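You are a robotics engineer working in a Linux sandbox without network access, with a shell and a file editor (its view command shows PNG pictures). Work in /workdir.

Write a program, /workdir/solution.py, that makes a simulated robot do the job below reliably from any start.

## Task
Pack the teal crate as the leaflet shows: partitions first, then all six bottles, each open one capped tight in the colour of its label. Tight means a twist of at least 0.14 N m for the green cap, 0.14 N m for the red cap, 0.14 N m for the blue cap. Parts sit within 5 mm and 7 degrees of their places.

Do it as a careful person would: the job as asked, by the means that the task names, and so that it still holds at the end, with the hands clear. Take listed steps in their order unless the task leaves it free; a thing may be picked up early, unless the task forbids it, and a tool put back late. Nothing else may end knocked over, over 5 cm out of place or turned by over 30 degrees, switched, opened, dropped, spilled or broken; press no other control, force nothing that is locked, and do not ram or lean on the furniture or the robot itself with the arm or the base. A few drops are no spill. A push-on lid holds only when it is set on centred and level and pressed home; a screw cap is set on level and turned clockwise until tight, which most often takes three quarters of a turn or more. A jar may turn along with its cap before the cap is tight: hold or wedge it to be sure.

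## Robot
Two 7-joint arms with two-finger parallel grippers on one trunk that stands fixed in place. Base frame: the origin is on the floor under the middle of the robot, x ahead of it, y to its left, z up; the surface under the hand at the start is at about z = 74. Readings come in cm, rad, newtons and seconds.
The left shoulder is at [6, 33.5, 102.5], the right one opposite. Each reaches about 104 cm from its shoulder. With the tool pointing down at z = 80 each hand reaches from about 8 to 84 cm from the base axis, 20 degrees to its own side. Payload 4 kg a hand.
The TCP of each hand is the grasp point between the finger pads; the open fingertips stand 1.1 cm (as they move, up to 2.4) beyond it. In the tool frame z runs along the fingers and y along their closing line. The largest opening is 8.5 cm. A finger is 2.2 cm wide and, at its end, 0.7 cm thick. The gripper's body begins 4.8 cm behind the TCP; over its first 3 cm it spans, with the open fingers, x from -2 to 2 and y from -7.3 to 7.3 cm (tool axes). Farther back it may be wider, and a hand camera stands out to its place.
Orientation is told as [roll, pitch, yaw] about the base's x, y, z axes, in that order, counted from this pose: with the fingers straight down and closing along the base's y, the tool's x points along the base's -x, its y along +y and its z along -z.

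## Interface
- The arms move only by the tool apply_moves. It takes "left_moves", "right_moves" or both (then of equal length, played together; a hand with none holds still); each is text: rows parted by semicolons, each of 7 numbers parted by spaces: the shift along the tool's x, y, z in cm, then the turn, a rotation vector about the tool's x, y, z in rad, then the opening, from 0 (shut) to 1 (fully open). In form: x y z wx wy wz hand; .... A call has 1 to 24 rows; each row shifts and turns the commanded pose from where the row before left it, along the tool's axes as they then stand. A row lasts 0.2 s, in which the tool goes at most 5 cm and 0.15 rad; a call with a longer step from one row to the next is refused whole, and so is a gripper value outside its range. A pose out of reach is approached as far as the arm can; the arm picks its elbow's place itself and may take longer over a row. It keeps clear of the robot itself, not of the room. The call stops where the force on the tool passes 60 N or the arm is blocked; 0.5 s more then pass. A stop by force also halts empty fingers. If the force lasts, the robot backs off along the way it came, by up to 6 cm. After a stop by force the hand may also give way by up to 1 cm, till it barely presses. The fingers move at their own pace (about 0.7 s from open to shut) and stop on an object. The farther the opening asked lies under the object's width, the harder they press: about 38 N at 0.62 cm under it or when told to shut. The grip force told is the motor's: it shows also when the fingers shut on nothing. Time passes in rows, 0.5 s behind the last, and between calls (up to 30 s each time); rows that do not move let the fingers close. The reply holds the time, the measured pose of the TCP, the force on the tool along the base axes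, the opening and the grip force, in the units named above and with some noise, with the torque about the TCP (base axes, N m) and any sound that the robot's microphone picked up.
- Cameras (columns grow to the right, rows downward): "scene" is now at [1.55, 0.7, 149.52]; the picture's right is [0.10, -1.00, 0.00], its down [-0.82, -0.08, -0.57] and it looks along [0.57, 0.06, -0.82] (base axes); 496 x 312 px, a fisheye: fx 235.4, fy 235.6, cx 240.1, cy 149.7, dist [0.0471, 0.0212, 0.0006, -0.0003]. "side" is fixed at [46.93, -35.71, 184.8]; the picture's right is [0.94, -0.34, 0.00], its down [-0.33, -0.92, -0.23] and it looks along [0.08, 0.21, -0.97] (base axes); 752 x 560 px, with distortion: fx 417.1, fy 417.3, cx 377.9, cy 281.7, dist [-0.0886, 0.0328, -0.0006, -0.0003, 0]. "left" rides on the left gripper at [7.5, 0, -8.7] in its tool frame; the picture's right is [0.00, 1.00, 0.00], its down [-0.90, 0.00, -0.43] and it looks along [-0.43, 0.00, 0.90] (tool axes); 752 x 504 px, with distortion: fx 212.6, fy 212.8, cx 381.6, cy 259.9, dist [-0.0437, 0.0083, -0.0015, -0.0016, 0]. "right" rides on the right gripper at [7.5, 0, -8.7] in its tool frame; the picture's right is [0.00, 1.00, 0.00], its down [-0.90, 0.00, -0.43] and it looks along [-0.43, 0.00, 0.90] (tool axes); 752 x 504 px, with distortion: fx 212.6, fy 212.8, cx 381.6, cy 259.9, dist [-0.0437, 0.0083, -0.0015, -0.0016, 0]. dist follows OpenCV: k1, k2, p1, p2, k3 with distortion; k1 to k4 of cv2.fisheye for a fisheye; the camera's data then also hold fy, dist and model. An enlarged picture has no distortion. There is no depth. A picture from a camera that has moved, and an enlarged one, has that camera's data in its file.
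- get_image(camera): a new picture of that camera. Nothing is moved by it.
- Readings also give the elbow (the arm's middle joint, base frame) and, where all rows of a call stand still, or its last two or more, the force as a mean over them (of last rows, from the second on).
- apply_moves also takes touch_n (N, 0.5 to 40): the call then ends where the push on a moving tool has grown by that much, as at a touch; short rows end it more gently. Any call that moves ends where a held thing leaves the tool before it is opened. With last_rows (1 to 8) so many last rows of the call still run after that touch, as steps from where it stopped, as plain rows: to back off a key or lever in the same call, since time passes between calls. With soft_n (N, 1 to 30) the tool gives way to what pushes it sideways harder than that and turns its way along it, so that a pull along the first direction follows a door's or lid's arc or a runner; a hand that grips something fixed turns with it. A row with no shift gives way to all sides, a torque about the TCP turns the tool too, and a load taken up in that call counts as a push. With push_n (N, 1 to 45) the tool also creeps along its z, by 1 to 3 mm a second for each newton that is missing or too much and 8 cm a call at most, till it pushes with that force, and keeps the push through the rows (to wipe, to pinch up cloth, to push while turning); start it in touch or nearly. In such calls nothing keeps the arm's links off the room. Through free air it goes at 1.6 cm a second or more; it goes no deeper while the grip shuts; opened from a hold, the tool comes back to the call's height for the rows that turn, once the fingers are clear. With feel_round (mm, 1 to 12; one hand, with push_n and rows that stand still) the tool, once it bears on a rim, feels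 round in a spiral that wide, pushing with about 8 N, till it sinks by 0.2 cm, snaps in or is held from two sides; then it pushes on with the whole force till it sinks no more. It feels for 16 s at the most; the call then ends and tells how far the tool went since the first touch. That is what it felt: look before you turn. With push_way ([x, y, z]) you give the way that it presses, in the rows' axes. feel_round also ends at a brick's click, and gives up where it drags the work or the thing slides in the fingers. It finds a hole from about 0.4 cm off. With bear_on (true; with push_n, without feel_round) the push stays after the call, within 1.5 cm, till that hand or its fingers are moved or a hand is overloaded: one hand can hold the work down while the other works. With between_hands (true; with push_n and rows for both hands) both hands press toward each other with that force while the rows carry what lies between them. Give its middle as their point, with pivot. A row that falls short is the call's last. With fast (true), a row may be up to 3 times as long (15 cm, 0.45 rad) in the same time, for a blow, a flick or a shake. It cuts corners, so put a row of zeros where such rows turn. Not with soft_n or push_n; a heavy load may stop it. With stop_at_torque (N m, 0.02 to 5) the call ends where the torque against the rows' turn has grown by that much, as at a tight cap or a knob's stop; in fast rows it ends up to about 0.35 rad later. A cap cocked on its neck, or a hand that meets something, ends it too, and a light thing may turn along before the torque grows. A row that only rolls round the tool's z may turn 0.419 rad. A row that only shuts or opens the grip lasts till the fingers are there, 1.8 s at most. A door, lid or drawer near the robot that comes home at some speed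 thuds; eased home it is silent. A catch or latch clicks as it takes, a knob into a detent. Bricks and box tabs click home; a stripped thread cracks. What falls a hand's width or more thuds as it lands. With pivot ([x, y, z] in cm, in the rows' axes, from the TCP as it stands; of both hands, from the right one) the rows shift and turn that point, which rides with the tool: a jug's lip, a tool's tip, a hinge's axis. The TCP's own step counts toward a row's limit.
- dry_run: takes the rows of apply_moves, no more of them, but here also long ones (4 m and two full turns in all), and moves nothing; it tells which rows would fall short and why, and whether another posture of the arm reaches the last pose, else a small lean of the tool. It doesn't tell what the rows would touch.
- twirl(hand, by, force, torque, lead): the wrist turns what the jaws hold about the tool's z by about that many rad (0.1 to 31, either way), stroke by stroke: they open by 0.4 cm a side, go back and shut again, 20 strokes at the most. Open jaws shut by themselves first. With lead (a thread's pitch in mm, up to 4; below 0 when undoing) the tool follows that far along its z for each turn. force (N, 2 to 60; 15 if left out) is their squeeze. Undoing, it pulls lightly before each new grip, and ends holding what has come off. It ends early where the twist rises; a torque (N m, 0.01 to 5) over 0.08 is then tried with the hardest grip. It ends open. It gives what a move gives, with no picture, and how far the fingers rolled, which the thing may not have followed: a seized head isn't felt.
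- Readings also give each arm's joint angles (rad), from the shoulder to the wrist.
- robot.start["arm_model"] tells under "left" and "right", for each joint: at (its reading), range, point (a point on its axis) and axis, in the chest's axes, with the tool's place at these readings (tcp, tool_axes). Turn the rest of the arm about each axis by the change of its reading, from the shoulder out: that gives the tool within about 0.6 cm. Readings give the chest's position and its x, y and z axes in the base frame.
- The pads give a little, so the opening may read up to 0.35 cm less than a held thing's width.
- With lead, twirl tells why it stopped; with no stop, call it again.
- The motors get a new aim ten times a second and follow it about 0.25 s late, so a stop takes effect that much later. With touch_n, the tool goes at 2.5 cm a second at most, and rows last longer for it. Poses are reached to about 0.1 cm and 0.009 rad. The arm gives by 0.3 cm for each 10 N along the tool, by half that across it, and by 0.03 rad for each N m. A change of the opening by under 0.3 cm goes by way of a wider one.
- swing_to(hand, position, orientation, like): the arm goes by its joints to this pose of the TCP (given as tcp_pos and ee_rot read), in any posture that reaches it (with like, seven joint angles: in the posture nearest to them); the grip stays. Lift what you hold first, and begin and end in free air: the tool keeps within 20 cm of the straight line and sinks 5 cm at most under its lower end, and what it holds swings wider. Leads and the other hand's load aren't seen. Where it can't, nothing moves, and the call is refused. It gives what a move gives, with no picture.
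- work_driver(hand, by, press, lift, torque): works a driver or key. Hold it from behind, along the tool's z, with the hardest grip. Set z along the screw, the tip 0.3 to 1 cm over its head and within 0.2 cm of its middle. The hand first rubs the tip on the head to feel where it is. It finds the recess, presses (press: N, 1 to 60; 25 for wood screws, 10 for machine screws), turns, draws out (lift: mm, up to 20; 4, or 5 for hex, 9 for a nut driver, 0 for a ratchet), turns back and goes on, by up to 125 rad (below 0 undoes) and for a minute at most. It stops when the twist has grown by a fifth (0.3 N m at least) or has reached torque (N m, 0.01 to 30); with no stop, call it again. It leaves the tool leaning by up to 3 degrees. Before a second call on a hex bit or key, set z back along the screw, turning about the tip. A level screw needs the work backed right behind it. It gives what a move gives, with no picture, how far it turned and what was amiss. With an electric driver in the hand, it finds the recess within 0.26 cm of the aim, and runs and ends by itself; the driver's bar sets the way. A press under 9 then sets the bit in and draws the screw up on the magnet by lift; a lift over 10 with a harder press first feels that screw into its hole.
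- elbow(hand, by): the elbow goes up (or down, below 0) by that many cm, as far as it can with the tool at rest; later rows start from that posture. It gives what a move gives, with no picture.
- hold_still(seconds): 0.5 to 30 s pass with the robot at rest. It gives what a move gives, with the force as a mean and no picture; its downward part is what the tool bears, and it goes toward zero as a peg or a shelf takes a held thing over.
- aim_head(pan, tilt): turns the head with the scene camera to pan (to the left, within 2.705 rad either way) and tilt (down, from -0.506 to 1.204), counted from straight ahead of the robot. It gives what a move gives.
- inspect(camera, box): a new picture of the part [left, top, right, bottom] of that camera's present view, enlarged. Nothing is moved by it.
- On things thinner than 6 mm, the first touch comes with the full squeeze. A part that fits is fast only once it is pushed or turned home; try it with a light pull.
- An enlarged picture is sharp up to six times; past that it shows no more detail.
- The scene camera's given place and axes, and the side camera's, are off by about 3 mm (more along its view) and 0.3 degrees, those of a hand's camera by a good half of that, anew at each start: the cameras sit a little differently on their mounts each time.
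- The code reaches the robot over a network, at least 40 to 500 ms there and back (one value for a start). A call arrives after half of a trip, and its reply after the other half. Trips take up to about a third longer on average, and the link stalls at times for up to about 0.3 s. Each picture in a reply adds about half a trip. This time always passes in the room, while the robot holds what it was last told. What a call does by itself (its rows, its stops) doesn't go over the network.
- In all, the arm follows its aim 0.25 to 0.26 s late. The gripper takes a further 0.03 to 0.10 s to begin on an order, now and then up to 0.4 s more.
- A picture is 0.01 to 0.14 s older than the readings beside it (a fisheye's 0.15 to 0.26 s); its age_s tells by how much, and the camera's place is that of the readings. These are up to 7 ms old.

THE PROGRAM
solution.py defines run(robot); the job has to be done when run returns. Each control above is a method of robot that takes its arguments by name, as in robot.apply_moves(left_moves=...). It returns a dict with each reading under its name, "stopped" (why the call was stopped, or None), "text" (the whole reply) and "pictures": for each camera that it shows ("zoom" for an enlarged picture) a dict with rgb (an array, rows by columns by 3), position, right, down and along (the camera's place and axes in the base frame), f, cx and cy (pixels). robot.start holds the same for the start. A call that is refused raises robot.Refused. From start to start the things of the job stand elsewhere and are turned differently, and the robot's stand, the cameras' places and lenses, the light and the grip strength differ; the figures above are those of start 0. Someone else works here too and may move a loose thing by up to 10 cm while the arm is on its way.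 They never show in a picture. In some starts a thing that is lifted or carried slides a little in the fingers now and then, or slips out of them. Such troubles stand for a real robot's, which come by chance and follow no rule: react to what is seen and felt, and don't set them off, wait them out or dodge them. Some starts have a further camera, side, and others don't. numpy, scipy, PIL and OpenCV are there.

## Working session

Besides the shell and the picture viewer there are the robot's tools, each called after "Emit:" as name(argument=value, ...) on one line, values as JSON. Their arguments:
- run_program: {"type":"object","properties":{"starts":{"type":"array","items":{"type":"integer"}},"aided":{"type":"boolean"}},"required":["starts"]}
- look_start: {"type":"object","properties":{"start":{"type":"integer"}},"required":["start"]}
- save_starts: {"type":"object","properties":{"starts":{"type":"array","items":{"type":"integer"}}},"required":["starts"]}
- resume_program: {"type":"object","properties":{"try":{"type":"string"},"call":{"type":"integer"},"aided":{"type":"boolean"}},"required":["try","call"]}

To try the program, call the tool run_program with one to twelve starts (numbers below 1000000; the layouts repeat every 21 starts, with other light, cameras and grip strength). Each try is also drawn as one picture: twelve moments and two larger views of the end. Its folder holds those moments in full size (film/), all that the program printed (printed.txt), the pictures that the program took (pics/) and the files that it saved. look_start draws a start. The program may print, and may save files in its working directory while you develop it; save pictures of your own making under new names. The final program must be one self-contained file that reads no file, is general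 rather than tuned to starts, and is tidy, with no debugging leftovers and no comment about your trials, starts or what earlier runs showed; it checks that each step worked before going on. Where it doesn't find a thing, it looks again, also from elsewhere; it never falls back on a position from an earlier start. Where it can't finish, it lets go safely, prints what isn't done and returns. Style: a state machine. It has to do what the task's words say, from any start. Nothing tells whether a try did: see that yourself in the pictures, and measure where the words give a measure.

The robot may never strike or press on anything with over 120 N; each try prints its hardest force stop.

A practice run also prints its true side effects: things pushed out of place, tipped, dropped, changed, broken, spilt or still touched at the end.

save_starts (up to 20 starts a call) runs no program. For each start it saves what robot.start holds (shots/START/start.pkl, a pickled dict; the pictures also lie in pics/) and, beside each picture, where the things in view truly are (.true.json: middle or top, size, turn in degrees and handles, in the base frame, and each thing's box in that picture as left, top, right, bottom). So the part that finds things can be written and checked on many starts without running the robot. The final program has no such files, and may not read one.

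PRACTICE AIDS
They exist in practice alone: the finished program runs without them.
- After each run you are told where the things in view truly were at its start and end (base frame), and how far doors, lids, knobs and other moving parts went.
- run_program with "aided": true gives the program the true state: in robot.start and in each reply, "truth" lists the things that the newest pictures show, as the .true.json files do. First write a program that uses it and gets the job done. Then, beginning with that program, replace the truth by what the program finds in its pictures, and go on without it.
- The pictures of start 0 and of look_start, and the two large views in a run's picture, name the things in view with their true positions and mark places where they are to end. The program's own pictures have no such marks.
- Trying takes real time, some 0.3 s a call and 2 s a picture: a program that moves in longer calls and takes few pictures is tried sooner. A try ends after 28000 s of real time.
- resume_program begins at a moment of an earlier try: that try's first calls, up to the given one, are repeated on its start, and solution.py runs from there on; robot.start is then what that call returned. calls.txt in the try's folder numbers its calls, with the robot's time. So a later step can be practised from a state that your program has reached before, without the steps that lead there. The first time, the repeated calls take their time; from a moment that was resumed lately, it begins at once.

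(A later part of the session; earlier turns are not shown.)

View /workdir/tmp/a.png

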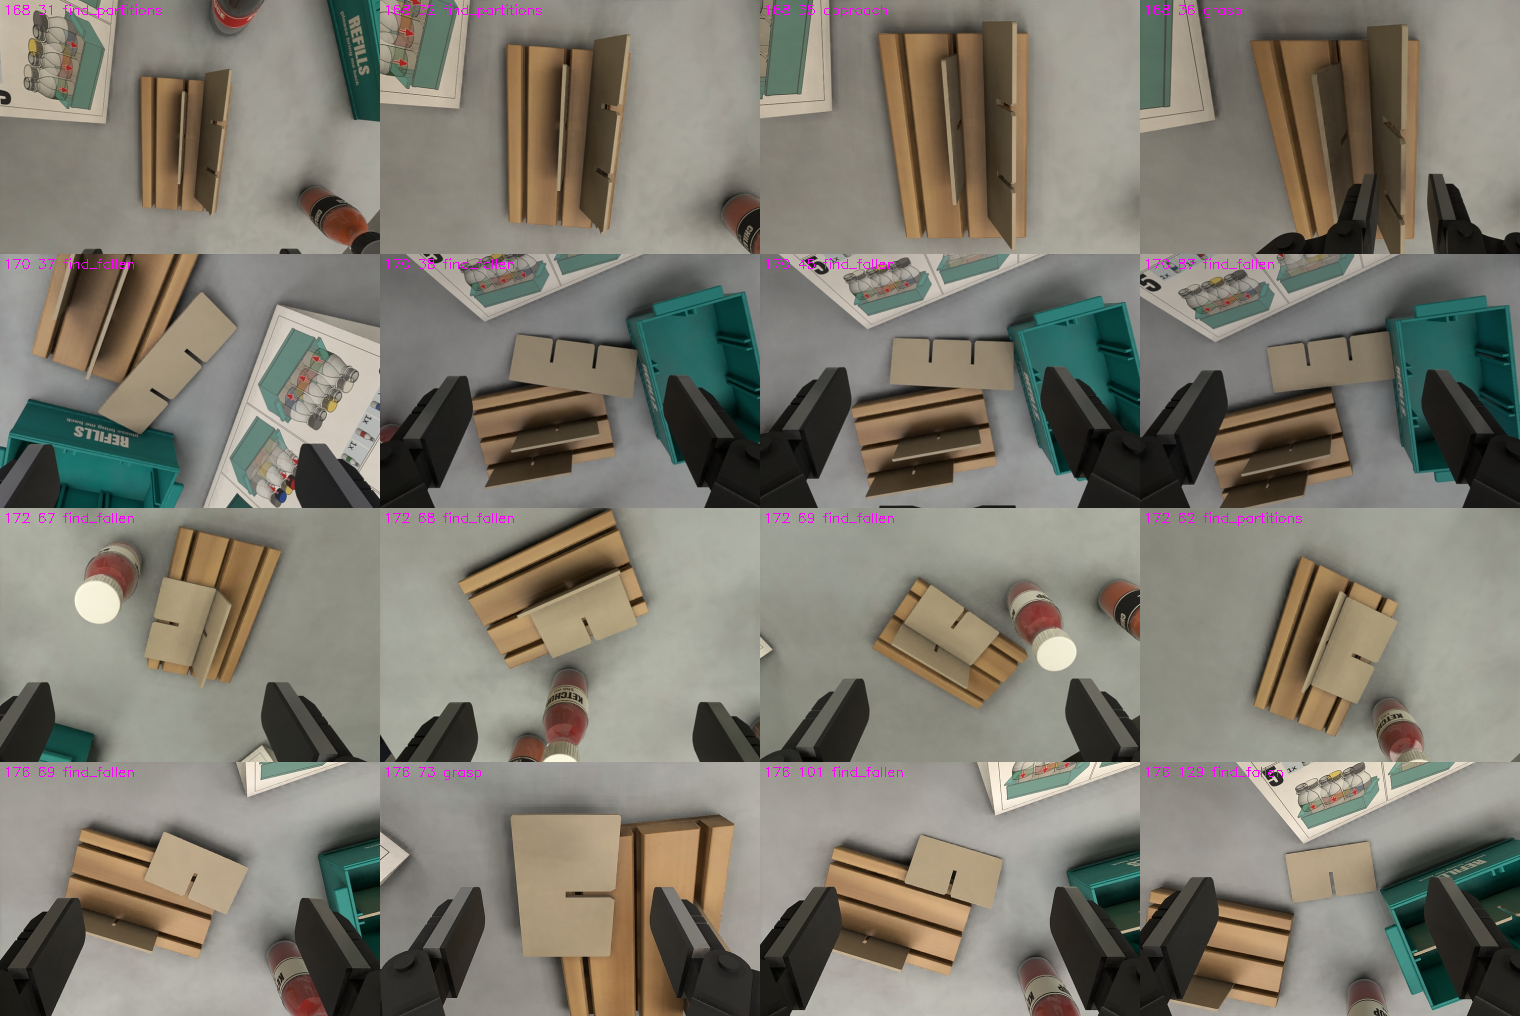

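```bash
cd /workdir; grep -l " drag " runs/02*/log.txt; for f in $(grep -l " drag " runs/02*/log.txt); do echo == $f; grep -E " drag |RESCUE|see#.*partition: ok.*TILT|move (done|stop).*F" $f | grep -B1 -A5 " drag " | cut -c1-190 | sed 's/  */ /g; s/ T \[.*//' | head -24; done; grep -n "def drag" -A22 src_v5/5_job.py; echo; grep -h -B3 "left the tool" runs/01[79]_*/log.txt runs/026_start177/log.txt | cut -c1-120 | grep -E "^ *[0-9]+\.[0-9] c|left the tool"
```

```text
runs/023_start126/log.txt
runs/023_start127/log.txt
runs/023_start129/log.txt
== runs/023_start126/log.txt
 see#42 long partition: ok 0.79=0.97*0.82 n273 [62.31 6.66 74.18 -0.67] t82 err [-0.04 0.04 0.02] yaw -0.4 TILT 81
 249.0 c92 drag [long partition] real 374
 move stopped off [-0.07 -0.09 1.02 0. -0. -0. ] F [ 1.5 -0.8 0.6]
 move done off [ 0.02 -0.16 -0.6 0. 0.01 -0. ] F [-1.7 -1.5 4.4]
 see#47 long partition: ok 0.55=0.83*0.66 n46 [58.54 2.51 76.2 2.45] t103 err [-0.15 0.51 0.9 ] yaw -1.4 TILT 81
 see#50 long partition: ok 0.78=0.97*0.81 n282 [58.66 2.06 75.05 -0.67] t99 err [ 0.01 0.08 -0. ] yaw -0.5 TILT 81
 311.2 c112 drag [long partition] real 465
 move stopped off [ 0. -0.01 0.86 0. 0.01 0. ] F [-1.1 0.1 0.4]
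 move done off [ 0.06 -0.23 -0.91 0.01 -0. -0. ] F [-0.5 -2.1 4.5]
 see#54 long partition: ok 0.37=0.80*0.47 n58 [61.02 7.54 74.42 -0.65] t42 err [-0.65 1.5 2.04] yaw 1.6 TILT 81
 see#57 long partition: ok 0.79=0.98*0.81 n271 [58.66 2.07 75.02 -0.67] t98 err [ 0.01 -0.01 -0.01] yaw 0.5 TILT 81
 371.0 c130 drag [long partition] real 546
 move stopped off [ 0.02 -0. 0.89 0. 0. -0. ] F [-0.7 -0.2 0.5]
 move done off [ 0.08 -0.2 -0.92 -0. 0. -0. ] F [-1.3 -3.1 5.6]
 see#61 long partition: ok 0.38=0.87*0.43 n63 [58.89 4.3 78.92 2.5 ] t139 err [-0.51 1.54 2.06] yaw 2.0 TILT 81
 see#64 long partition: ok 0.76=0.97*0.79 n277 [58.67 2.11 75.01 2.47] t98 err [ 0.02 0.03 -0. ] yaw 0.4 TILT 81
 427.8 c148 drag [long partition] real 618
 move stopped off [-0.02 -0.01 0.26 0. 0. -0. ] F [-1. -0.2 0.7]
 move done off [-0.12 0.02 -0.03 0. 0. 0. ] F [ 0.2 -2.1 4. ]
 see#68 long partition: ok 0.65=0.92*0.70 n65 [58.71 6.1 74.34 2.46] t90 err [0.01 0.02 0.24] yaw -0.2 TILT 90
 see#71 long partition: ok 0.69=0.97*0.71 n392 [58.71 6.09 74.31 -0.69] t91 err [0.01 0.01 0.15] yaw -0.5 TILT 90
== runs/023_start127/log.txt
 see#92 first short partition: ok 0.67=0.98*0.68 n377 [57.3 26.79 76.1 1.81] t89 err [ 0.02 -0.01 0.07] yaw -0.4 TILT 90
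 557.0 c246 drag [first short partition] real 848
 move stopped off [-0.01 -0.04 0.7 0. 0. 0. ] F [-1.7 0. 0.2]
 move done off [ 0.09 -0.02 -1.76 0. -0. -0. ] F [-0.7 0.5 -0.1]
 see#96 first short partition: ok 0.62=0.84*0.74 n83 [61.7 27.11 77.12 -1.35] t119 err [-0.07 -0.04 0.06] yaw 0.6 TILT 60
 see#99 first short partition: ok 0.78=0.98*0.79 n360 [61.68 27.12 77.07 1.78] t120 err [-0.07 -0.02 -0.02] yaw 0.0 TILT 60
 614.2 c264 drag [first short partition] real 908
 move stopped off [-0.02 0.01 0.78 0. -0. 0. ] F [-1.7 -0.2 1.1]
 move done off [ 0.18 0.02 -1.4 -0. -0. 0. ] F [2.8 0.6 4.8]
 see#103 first short partition: ok 0.63=0.84*0.75 n83 [61.7 27.1 77.13 -1.35] t120 err [-0.04 -0.04 0.02] yaw 0.4 TILT 60
 see#106 first short partition: ok 0.77=0.98*0.79 n361 [61.66 27.12 77.04 -1.36] t120 err [-0.08 -0.02 -0.06] yaw 0.0 TILT 60
 666.3 c282 drag [first short partition] real 972
 move stopped off [ 0.02 0.04 0.78 0. 0. -0.01] F [-0.5 0. 1.6]
 move done off [ 0.22 0.02 -1.4 -0.01 -0.01 0. ] F [3.2 0. 3.5]
 see#110 first short partition: ok 0.62=0.82*0.75 n82 [61.75 27.12 77.04 -1.36] t119 err [-0. -0.02 -0.03] yaw 0.3 TILT 60
 see#113 first short partition: ok 0.78=0.98*0.79 n360 [56.63 26.05 74.11 1.78] t60 err [-0.03 -0.02 0. ] yaw 0.0 TILT 60
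 717.8 c300 drag [first short partition] real 1036
 move stopped off [0.08 0.02 0.85 0. 0. 0. ] F [-1.2 -0.5 1. ]
 move done off [ 0.27 0.05 -1.48 -0. -0. 0. ] F [1.8 0.3 3.8]
 see#117 first short partition: ok 0.61=0.87*0.70 n83 [61.5 27.07 77.39 -1.36] t125 err [-0.09 -0.03 0.05] yaw 0.3 TILT 60
 see#120 first short partition: ok 0.78=0.98*0.80 n358 [56.63 26.05 74.12 -1.36] t60 err [-0.02 -0.02 0.02] yaw 0.0 TILT 60
== runs/023_start129/log.txt
 see#91 first short partition: ok 0.73=0.98*0.74 n364 [76.52 -3.89 74.32 0.25] t90 err [-0.02 0.01 0.2 ] yaw 0.1 TILT 90
 526.9 c213 drag [first short partition] real 786
 move stopped off [ 0.03 -0.08 1.18 0. -0. 0. ] F [-1.5 1.1 0.5]
 move done off [ 0.02 -0.11 -0.03 0. 0. -0. ] F [ 1.2 -1. 3. ]
 see#95 first short partition: ok 0.61=0.91*0.66 n71 [69.91 3.54 75.14 -2.87] t92 err [-0.77 0.05 0.95] yaw -0.2 TILT 90
 see#98 first short partition: ok 0.72=0.98*0.73 n378 [70.66 3.5 74.16 -2.86] t89 err [-0.01 0.01 0.09] yaw 0.1 TILT 90
 582.7 c231 drag [first short partition] real 848
 move stopped off [ 0.02 -0.02 0.73 0. 0. 0. ] F [0.5 0.5 1.4]
 move done off [ 0.04 -0.07 -0.01 -0. 0. 0. ] F [ 1.7 -0.8 3.7]
 see#102 first short partition: ok 0.65=0.92*0.70 n70 [60.84 3.59 73.99 0.25] t89 err [ 0.19 -0.01 -0.04] yaw -0.6 TILT 90
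 see#105 first short partition: ok 0.73=0.98*0.74 n387 [62.18 -2.2 74.3 0.26] t91 err [ 0.02 -0. 0.17] yaw -0.3 TILT 90
 RESCUE [61.42 0.7 74.15] tilt 90 cost 16.9 pick right w5.85 lean 0 at [2.7 1.65 3. ] land left at [-3.12 0. 5.98] (array([ 50. , -0.33, 112.02, 0.45, -0.52, 0.74]), array([

  765.6 c389 carry [green cap] real 1268
   stop: 393 stopped in row 12 (right hand): the held thing left the tool; the commanded pose is now the measured one
   TROUBLE the right hand did not get through: stopped in row 12 (right hand): the held thing left the tool; the command
  500.5 c274 recover [ketchup bottle] real 839
   stop: 276 stopped in row 3 (right hand): the held thing left the tool; the commanded pose is now the measured one
 1177.7 c709 carry [blue cap] real 2029
   stop: 713 stopped in row 10 (right hand): the held thing left the tool; the commanded pose is now the measured one
   TROUBLE the right hand did not get through: stopped in row 10 (right hand): the held thing left the tool; the command
  354.3 c118 lift_fallen [long partition] real 526
   stop: 120 stopped in row 1 (left hand): the held thing left the tool; the commanded pose is now the measured one
 1299.2 c591 carry [vinegar bottle] real 1807
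   stop: 595 stopped in row 10 (right hand): the held thing left the tool; the commanded pose is now the measured one
   TROUBLE the right hand did not get through: stopped in row 10 (right hand): the held thing left the tool; the command
```

```bash
cd /workdir && cat build.sh && wc -l src/* && cat src/1_model.py
```

```text
#!/bin/sh
# ./build.sh [dev files...]
cd /workdir && cat src/1_model.py src/2_arm.py src/3_sight.py src/3b_eyes.py src/4_plan.py src/4b_rescue.py src/5_job.py "$@" > solution.py && python -c "import ast;ast.parse(open('solution.py').read())" && wc -l solution.py
   368 src/1_model.py
   243 src/2_arm.py
   315 src/3_sight.py
   231 src/3b_eyes.py
   303 src/4_plan.py
   152 src/4b_rescue.py
   571 src/5_job.py
  2183 total
"""Packs the teal sauce crate as its leaflet shows: partitions, capped bottles, open bottles, caps.

Lengths are in cm, angles in rad. A pose is (x, y, z, roll, pitch, yaw) in the base frame; a frame is its
4 x 4 matrix. A thing's frame lies in the middle of its foot. A hand's frame lies in its TCP, with x pointing
away from its camera, y along the closing line and z up towards the wrist.
"""
import contextlib
import itertools
from dataclasses import dataclass, replace

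import cv2
import numpy as np
from scipy import ndimage
from scipy.sparse.csgraph import dijkstra
from scipy.spatial import KDTree
from scipy.spatial.transform import Rotation

TABLE = 74.0
CLEAR = TABLE + 16.2            # whatever is above this passes over every bottle, also those in the crate
ALOFT = TABLE + 24.0            # a hand that swings at this height stays above every bottle
OVERHEAD = TABLE + 37.0         # and at this height so does whatever it holds
CRATE_FLOOR, CRATE_RIM = 0.5, 6.8
PITCH = 5.4                     # from one cell of the crate to the next
PLATE_HEIGHT, PLATE_THICKNESS = 6.0, 0.3
GROOVE_FLOOR, GROOVES = 0.6, (-3.8, 0.0, 3.8)
CAP_RADIUS, CAP_HEIGHT = 1.6, 1.6
CAP_LOOSE, CAP_HOME = 13.0, 12.7        # height of a cap's foot on its bottle, set on and screwed down
FULL_OPENING = 8.5
TURN = 2 * np.pi

# Name, colour of the contents, colour of label and cap, cell (column, row), whether it comes capped.
BOTTLES = (
    ("ketchup", "dark red", "white", (-1, 1), True),
    ("fish sauce", "brown", "yellow", (0, 1), True),
    ("chilli sauce", "orange", "black", (1, 1), True),
    ("vinegar", "cream", "green", (-1, -1), False),
    ("soy sauce", "black", "red", (0, -1), False),
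    ("cooking oil", "gold", "blue", (1, -1), False),
)


# ---------------------------------------------------------------------------------------------- geometry

def frame(pose):
    pose = np.asarray(pose, float)
    flat = pose.reshape(-1, 6)
    result = np.tile(np.eye(4), (len(flat), 1, 1))
    result[:, :3, :3] = Rotation.from_euler("xyz", flat[:, 3:]).as_matrix()
    result[:, :3, 3] = flat[:, :3]
    return result.reshape(pose.shape[:-1] + (4, 4))


def at(x=0.0, y=0.0, z=0.0, roll=0.0, pitch=0.0, yaw=0.0):
    """Frames from pose parts, which may be arrays."""
    return frame(np.stack(np.broadcast_arrays(x, y, z, roll, pitch, yaw), -1))


def pose_of(frames):
    angles = Rotation.from_matrix(frames[..., :3, :3].reshape(-1, 3, 3)).as_euler("xyz")
    return np.concatenate([frames[..., :3, 3], angles.reshape(frames.shape[:-2] + (3,))], -1)


def carried(frames, points):
    """Points given in the frames' axes, in the axes that the frames are given in."""
    return points @ np.swapaxes(frames[..., :3, :3], -1, -2) + frames[..., None, :3, 3]


def lifted(poses, rise):
    result = np.array(poses, float)
    result[..., 2] += rise
    return result


def nudged(frames, changes, pivots=None):
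    """The frames after changes that are given in the pivots' axes, or else in level axes at the frames."""
    if pivots is None:
        pivots = at(*np.moveaxis(frames[..., :3, 3], -1, 0), yaw=np.arctan2(-frames[..., 0, 1], frames[..., 1, 1]))
    return pivots @ frame(changes) @ np.linalg.inv(pivots) @ frames


def levelled(place):
    """The frame tipped about its origin until the axis that is nearest to upright is so."""
    axis = place[:3, abs(place[2, :3]).argmax()]
    result = place.copy()
    result[:3, :3] = Rotation.align_vectors([(0, 0, np.sign(axis[2]))], [axis])[0].as_matrix() @ place[:3, :3]
    return result


def wrapped(angle):
    return (angle + np.pi) % TURN - np.pi


def norm(vectors):
    return np.linalg.norm(vectors, axis=-1)


def distance(before, after):
    """How far a thing has moved, with a turn counted at 8 cm from its middle."""
    return norm(after[..., :3, 3] - before[..., :3, 3]) + 8 * norm(after[..., :3, 0] - before[..., :3, 0])


def ring(radius, z, count=12):
    angles = np.arange(count) * TURN / count
    return np.stack([radius * np.cos(angles), radius * np.sin(angles), np.full(count, z)], 1)


def grid(*axes):
    return np.array(list(itertools.product(*axes)), float)


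def outline(half_x, half_y, z, spacing=0.7):
    xs, ys = (np.linspace(-half, half, int(2 * half / spacing) + 2) for half in (half_x, half_y))
    return np.vstack([grid(xs, (-half_y, half_y), [z]), grid((-half_x, half_x), ys, [z])])


def fingertips(opening):
    """How far the fingertips stand beyond the TCP; the fingers swing on an arc."""
    return np.sqrt(5.75 ** 2 - (opening / 2 - 0.57) ** 2) - 3.3


def hand_boxes(opening):
    """The half of a hand with y > 0 as boxes, each with its span in x, y and z."""
    pad, tip = opening / 2, -fingertips(opening)
    return np.array([
        [(-1.1, 1.1), (pad, pad + 0.75), (tip, tip + 0.6)],
        [(-1.1, 1.1), (pad, pad + 1.3), (tip + 0.6, tip + 3.75)],
        [(-2.0, 2.0), (pad, min(pad + 3.5, 7.3)), (tip + 3.7, 4.8)],
        [(-2.2, 2.2), (0.0, 6.3 + pad / 4), (4.8, 7.8)],
        [(-4.4, 5.7), (0.0, 4.6), (7.8, 35.0)],
        [(-9.7, -3.7), (0.0, 2.2), (8.3, 11.7)],
        [(-7.5, 0.0), (0.0, 4.6), (15.0, 18.5)],
    ])


def hand_skin(opening, spacing=1.0):
    """Points along the edges of a hand's boxes."""
    points = []
    for box in hand_boxes(opening):
        for axis, (low, high) in enumerate(box):
            spans = list(box)
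            spans[axis] = np.linspace(low, high, int((high - low) / spacing) + 2)
            points.append(grid(*spans))
    points = np.vstack(points)
    return np.vstack([points, points * (1, -1, 1)])


def clearance(poses, opening, obstacles):
    """The gap between a hand at each of the poses and the nearest obstacle point or the table."""
    frames, boxes = frame(poses), hand_boxes(opening)
    corners = hand_skin(opening, spacing=100)
    gaps = carried(frames, corners)[..., 2].min(-1) - TABLE + 0.5
    for index, inverse in enumerate(np.linalg.inv(frames)):
        local = carried(inverse, obstacles)
        local = local[(norm(local[:, :2]) < 12) & (local[:, 2] > -4.5)]
        if len(local):
            local[:, 1] = abs(local[:, 1])
            outside = abs(local[:, None] - boxes.mean(2)) - np.ptp(boxes, axis=2) / 2
            gap = norm(np.maximum(outside, 0)) + np.minimum(outside.max(2), 0)
            gaps[index] = min(gaps[index], gap.min())
    return gaps


# ------------------------------------------------------------------------------------------------ things

BOARD = at(y=6.7, z=13.25, roll=1.103)      # the middle of the leaflet, which leans back from its front edge


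@dataclass
class Piece:
    """A convex piece of a thing, of one colour."""
    colour: str
    corners: np.ndarray
    spots: np.ndarray           # points that show its colour
    facing: np.ndarray = None   # the way each spot faces, if another piece may hide it


def block(colour, half_x, half_y, low, high, spacing=3.0):
    spots = [outline(half_x - 0.1, half_y - 0.1, z, spacing) for z in (low, high)]
    return Piece(colour, grid((-half_x, half_x), (-half_y, half_y), (low, high)), np.vstack(spots))


def turned(colour, *profile):
    """A round piece from the radii and heights of its profile."""
    radii, heights = np.transpose(profile)
    slope = (radii[0] - radii[-1]) / np.ptp(heights)
    spots = [ring(np.interp(z, heights, radii) - 0.04, z, 11) for z in heights[0] + np.ptp(heights) * np.array([0.2, 0.7])]
    return Piece(colour, np.vstack([ring(*point, 48) for point in profile]), np.vstack(spots),
                 np.tile(ring(1, slope, 11), (2, 1)))


def cap_piece(colour, foot):
    corners = [ring(radius, foot + z, 48) for radius, z in ((1.58, 0.05), (1.58, 1.43), (1.48, 1.58))]
    return Piece(colour, np.vstack(corners), np.vstack([ring(1.3, foot + z, 7) for z in (0.2, 1.5)]))


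@dataclass(eq=False)
class Thing:
    name: str
    kind: str                   # leaflet, crate, holder, plate, bottle or cap
    colour: str                 # of a bottle: that of its label
    contents: str = ""
    length: float = 0.0
    capped: bool = False
    seat: np.ndarray = None     # its place in the crate's frame
    bottle: "Thing" = None      # the bottle that a cap belongs on
    frame: np.ndarray = None    # where it was last seen
    base: "Thing" = None        # the crate or holder that it stands in
    tight: bool = False
    failures: int = 0

    @property
    def position(self):
        return self.frame[:3, 3]

    @property
    def packed(self):
        return self.base is not None and self.base.kind == "crate"

    @property
    def round(self):
        return self.kind in ("bottle", "cap")

    @property
    def fallen(self):
        """Whether it is a part that neither stands on the table nor is in the holder or in its place."""
        stands = self.round and self.frame[2, 2] > 0.999 and abs(self.position[2] - TABLE) < 0.1
        return self.seat is not None and self.base is None and not stands

    @property
    def middle(self):
        return self.frame @ at(z=self.height / 2)

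    @property
    def height(self):
        return {"plate": PLATE_HEIGHT, "cap": CAP_HEIGHT, "bottle": CAP_HOME + CAP_HEIGHT}[self.kind]

    @property
    def width(self):
        """What the gripper reads when it holds the thing."""
        if self.kind == "plate":
            return PLATE_THICKNESS
        return 2.5 if self.kind == "bottle" and not self.capped else 3.15

    @property
    def ends(self):
        """The two ends of its foot, in its own frame."""
        return grid((-self.length / 2, self.length / 2), [0], [0])

    def is_over(self, crate):
        """Whether its middle lies in or above the crate."""
        return (abs(np.linalg.solve(crate.frame, self.middle)[:2, 3]) < (1.5 * PITCH, PITCH)).all()

    def lose(self):
        self.frame, self.base, self.tight = None, None, False

    def rest(self):
        """Takes it to touch the table, and to stand or as a partition to lie level on it, if it very nearly does."""
        axis, rise = (2, self.height / 2) if self.round else (1, PLATE_THICKNESS / 2)
        if abs(self.frame[2, axis]) > 0.997 and abs(self.middle[2, 3] - TABLE - rise) < 0.3:
            middle = at(*self.middle[:3, 3]) if self.frame[2, 2] > 0.9 else levelled(self.middle)
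            middle[2, 3] = TABLE + rise
            self.frame = middle @ at(z=-self.height / 2)
        elif self.skin()[:, 2].min() < TABLE + 0.4:
            self.frame = at(z=TABLE - self.skin()[:, 2].min()) @ self.frame

    def pieces(self):
        """What a camera sees of the thing."""
        if self.kind == "leaflet":
            return [Piece("paper", carried(BOARD, outline(21.0, 14.85, 0, 100)), carried(BOARD, outline(20.4, 14.3, 0, 3)))]
        if self.kind == "crate":
            return [block("teal", 8.18, 5.44, 0.0, 6.7), block("teal", 9.46, 3.56, 6.18, 6.58),
                    block("teal", 8.16, 5.68, 6.13, 6.66), block("teal", 8.16, 5.68, 0.25, 0.8)]
        if self.kind == "holder":
            return [Piece("wood", grid((-8.47, 8.47), (-5.47, 5.47), (0.0, 1.98)),
                          grid(np.linspace(-8.1, 8.1, 10), (-5.1, -2.7, -1.1, 1.1, 2.7, 5.1), [2.0]))]
        if self.kind == "plate" and self.base:
            return [block("tan", self.length / 2 - 0.02, PLATE_THICKNESS / 2, 5.84, 5.84, spacing=0.4)]
        if self.kind == "plate":
            half = self.length / 2 - 0.02
            return [Piece("card", grid((-half, half), (-0.15, 0.15), (0.05, 5.9)),
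                          grid(np.linspace(0.4 - half, half - 0.4, 10), [0], (0.45, 2.1, 3.9, 5.5)))]
        if self.kind == "cap":
            return [cap_piece(self.colour, 0.0)]
        return [turned(self.contents, (2.15, 0.5), (2.25, 4.15)), turned(self.colour, (2.32, 4.15), (2.32, 7.92)),
                turned(self.contents, (2.28, 7.92), (2.02, 9.0), (1.58, 10.35))
                ] + [cap_piece(self.colour, CAP_HOME)] * self.capped

    def solids(self):
        """The corners of convex solids that make up what the thing hides."""
        if self.kind == "crate":
            ends = grid((-8.1, -2.7, 2.7, 8.1), (-5.5, 0, 5.5), [0])[[0, 1, 2, 5, 8, 11, 10, 9, 6, 3, 0]]
            solids = [np.vstack([wall, lifted(wall, CRATE_RIM)]) for wall in zip(ends, ends[1:])]
            solids += [grid((8.1 * side, 9.5 * side), (-3.6, 3.6), [6.5]) for side in (1, -1)]
        elif self.kind == "plate":
            solids = [grid((-self.length / 2, self.length / 2), (-0.15, 0.15), (0, PLATE_HEIGHT))]
        else:
            solids = [piece.corners for piece in self.pieces()]
        return [carried(self.frame, corners) for corners in solids]

    def surroundings(self, margin):
        """The corners of a box round the thing."""
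        corners = np.vstack([piece.corners for piece in self.pieces()])
        low, high = corners.min(0) - margin, corners.max(0) + margin
        heights = (-margin, high[2]) if self.fallen else (0, high[2] - margin)
        return carried(self.frame, grid((low[0], high[0]), (low[1], high[1]), heights))

    def halo(self):
        """Points just outside its first piece."""
        if self.kind == "plate":
            return carried(at(z=PLATE_HEIGHT / 2, roll=np.pi / 2), outline(self.length / 2 + 0.7, 3.7, 0, 2.0))
        return ring(2.2, 0.8) if self.kind == "cap" else ring(3.0, 2.0)

    def plain_patch(self):
        """Points that look all alike if the thing is the right way up: a cap's top, or across from the slots.

        Those of a partition come as a row of upright strokes for each slot.
        """
        if self.kind == "cap":
            return np.vstack([ring(radius, CAP_HEIGHT, 16) for radius in np.arange(0.6, 1.45, 0.08)])
        slots, heights = ((-PITCH / 2, PITCH / 2), (0.8, 2.4)) if self.length > 2 * PITCH else ([0], (3.6, 5.2))
        strokes = grid(np.linspace(-0.7, 0.7, 21), [0], np.linspace(*heights, 7)).reshape(21, 7, 3)
        return np.array([strokes + (x, 0, 0) for x in slots])

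    def skin(self):
        """Points on the thing that a hand has to stay clear of."""
        if self.kind == "leaflet":
            points = [carried(BOARD, grid(np.linspace(-22, 22, 25), np.linspace(-15, 15.5, 18), [0.7]))]
        elif self.kind == "crate":
            points = [outline(8.25, 5.7, z) for z in (CRATE_RIM, 3.8, 1.0)] + [
                outline(7.95, 5.25, CRATE_RIM), grid((-9.5, 9.5), np.linspace(-3.6, 3.6, 9), [6.2]),
                grid((-3.2, -2.2, 2.2, 3.2), (-4.65, 4.65), [6.1]), grid((-7.35, 7.35), (-0.5, 0.5), [6.1])]
        elif self.kind == "holder":
            points = [grid(np.linspace(-8.5, 8.5, 18), np.linspace(-5.5, 5.5, 12), [2.0]), outline(8.5, 5.5, 0.6)]
        elif self.kind == "plate":
            heights = (PLATE_HEIGHT, 4.5) if self.base else np.linspace(0, PLATE_HEIGHT, 7)
            points = [outline(self.length / 2, PLATE_THICKNESS / 2, z, 0.5) for z in heights]
        elif self.kind == "cap":
            points = [ring(radius, z) for radius, z in ((0.7, 1.6), (1.6, 1.6), (1.6, 0.8), (1.6, 0.0))]
        else:
            neck = ((0.7, 14.3), (1.6, 14.3), (1.6, 12.7)) if self.capped else ((1.3, 14.0), (1.5, 12.4))
            body = ((1.4, 11.0), (1.8, 10.0), (2.1, 9.0), (2.3, 7.8), (2.3, 5.2), (2.3, 2.6), (2.2, 0.2))
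            points = [ring(radius, z) for radius, z in neck + body]
        return carried(self.frame, np.vstack(points))


def skins(things, *but):
    """The points that a hand has to stay clear of, from all things whose place is known but the given ones."""
    return np.vstack([np.zeros((1, 3))] + [thing.skin() for thing in things
                                           if thing.frame is not None and thing not in but])


def parts_list():
    """The partitions, bottles and caps, in the leaflet's order."""
    plates = [Thing("long partition", "plate", "tan", length=15.6, seat=at(z=CRATE_FLOOR))] + [
        Thing(f"{which} short partition", "plate", "tan", length=10.2,
              seat=at(x=side * PITCH / 2, z=CRATE_FLOOR, yaw=np.pi / 2))
        for which, side in (("first", -1), ("second", 1))]
    bottles = [Thing(f"{name} bottle", "bottle", label, contents, capped=capped,
                     seat=at(column * PITCH, row * PITCH / 2, CRATE_FLOOR))
               for name, contents, label, (column, row), capped in BOTTLES]
    caps = [Thing(f"{bottle.colour} cap", "cap", bottle.colour, bottle=bottle, seat=bottle.seat @ at(z=CAP_HOME))
            for bottle in bottles if not bottle.capped]
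    return plates + bottles + caps


class Trouble(Exception):
    """A step did not work out."""
```

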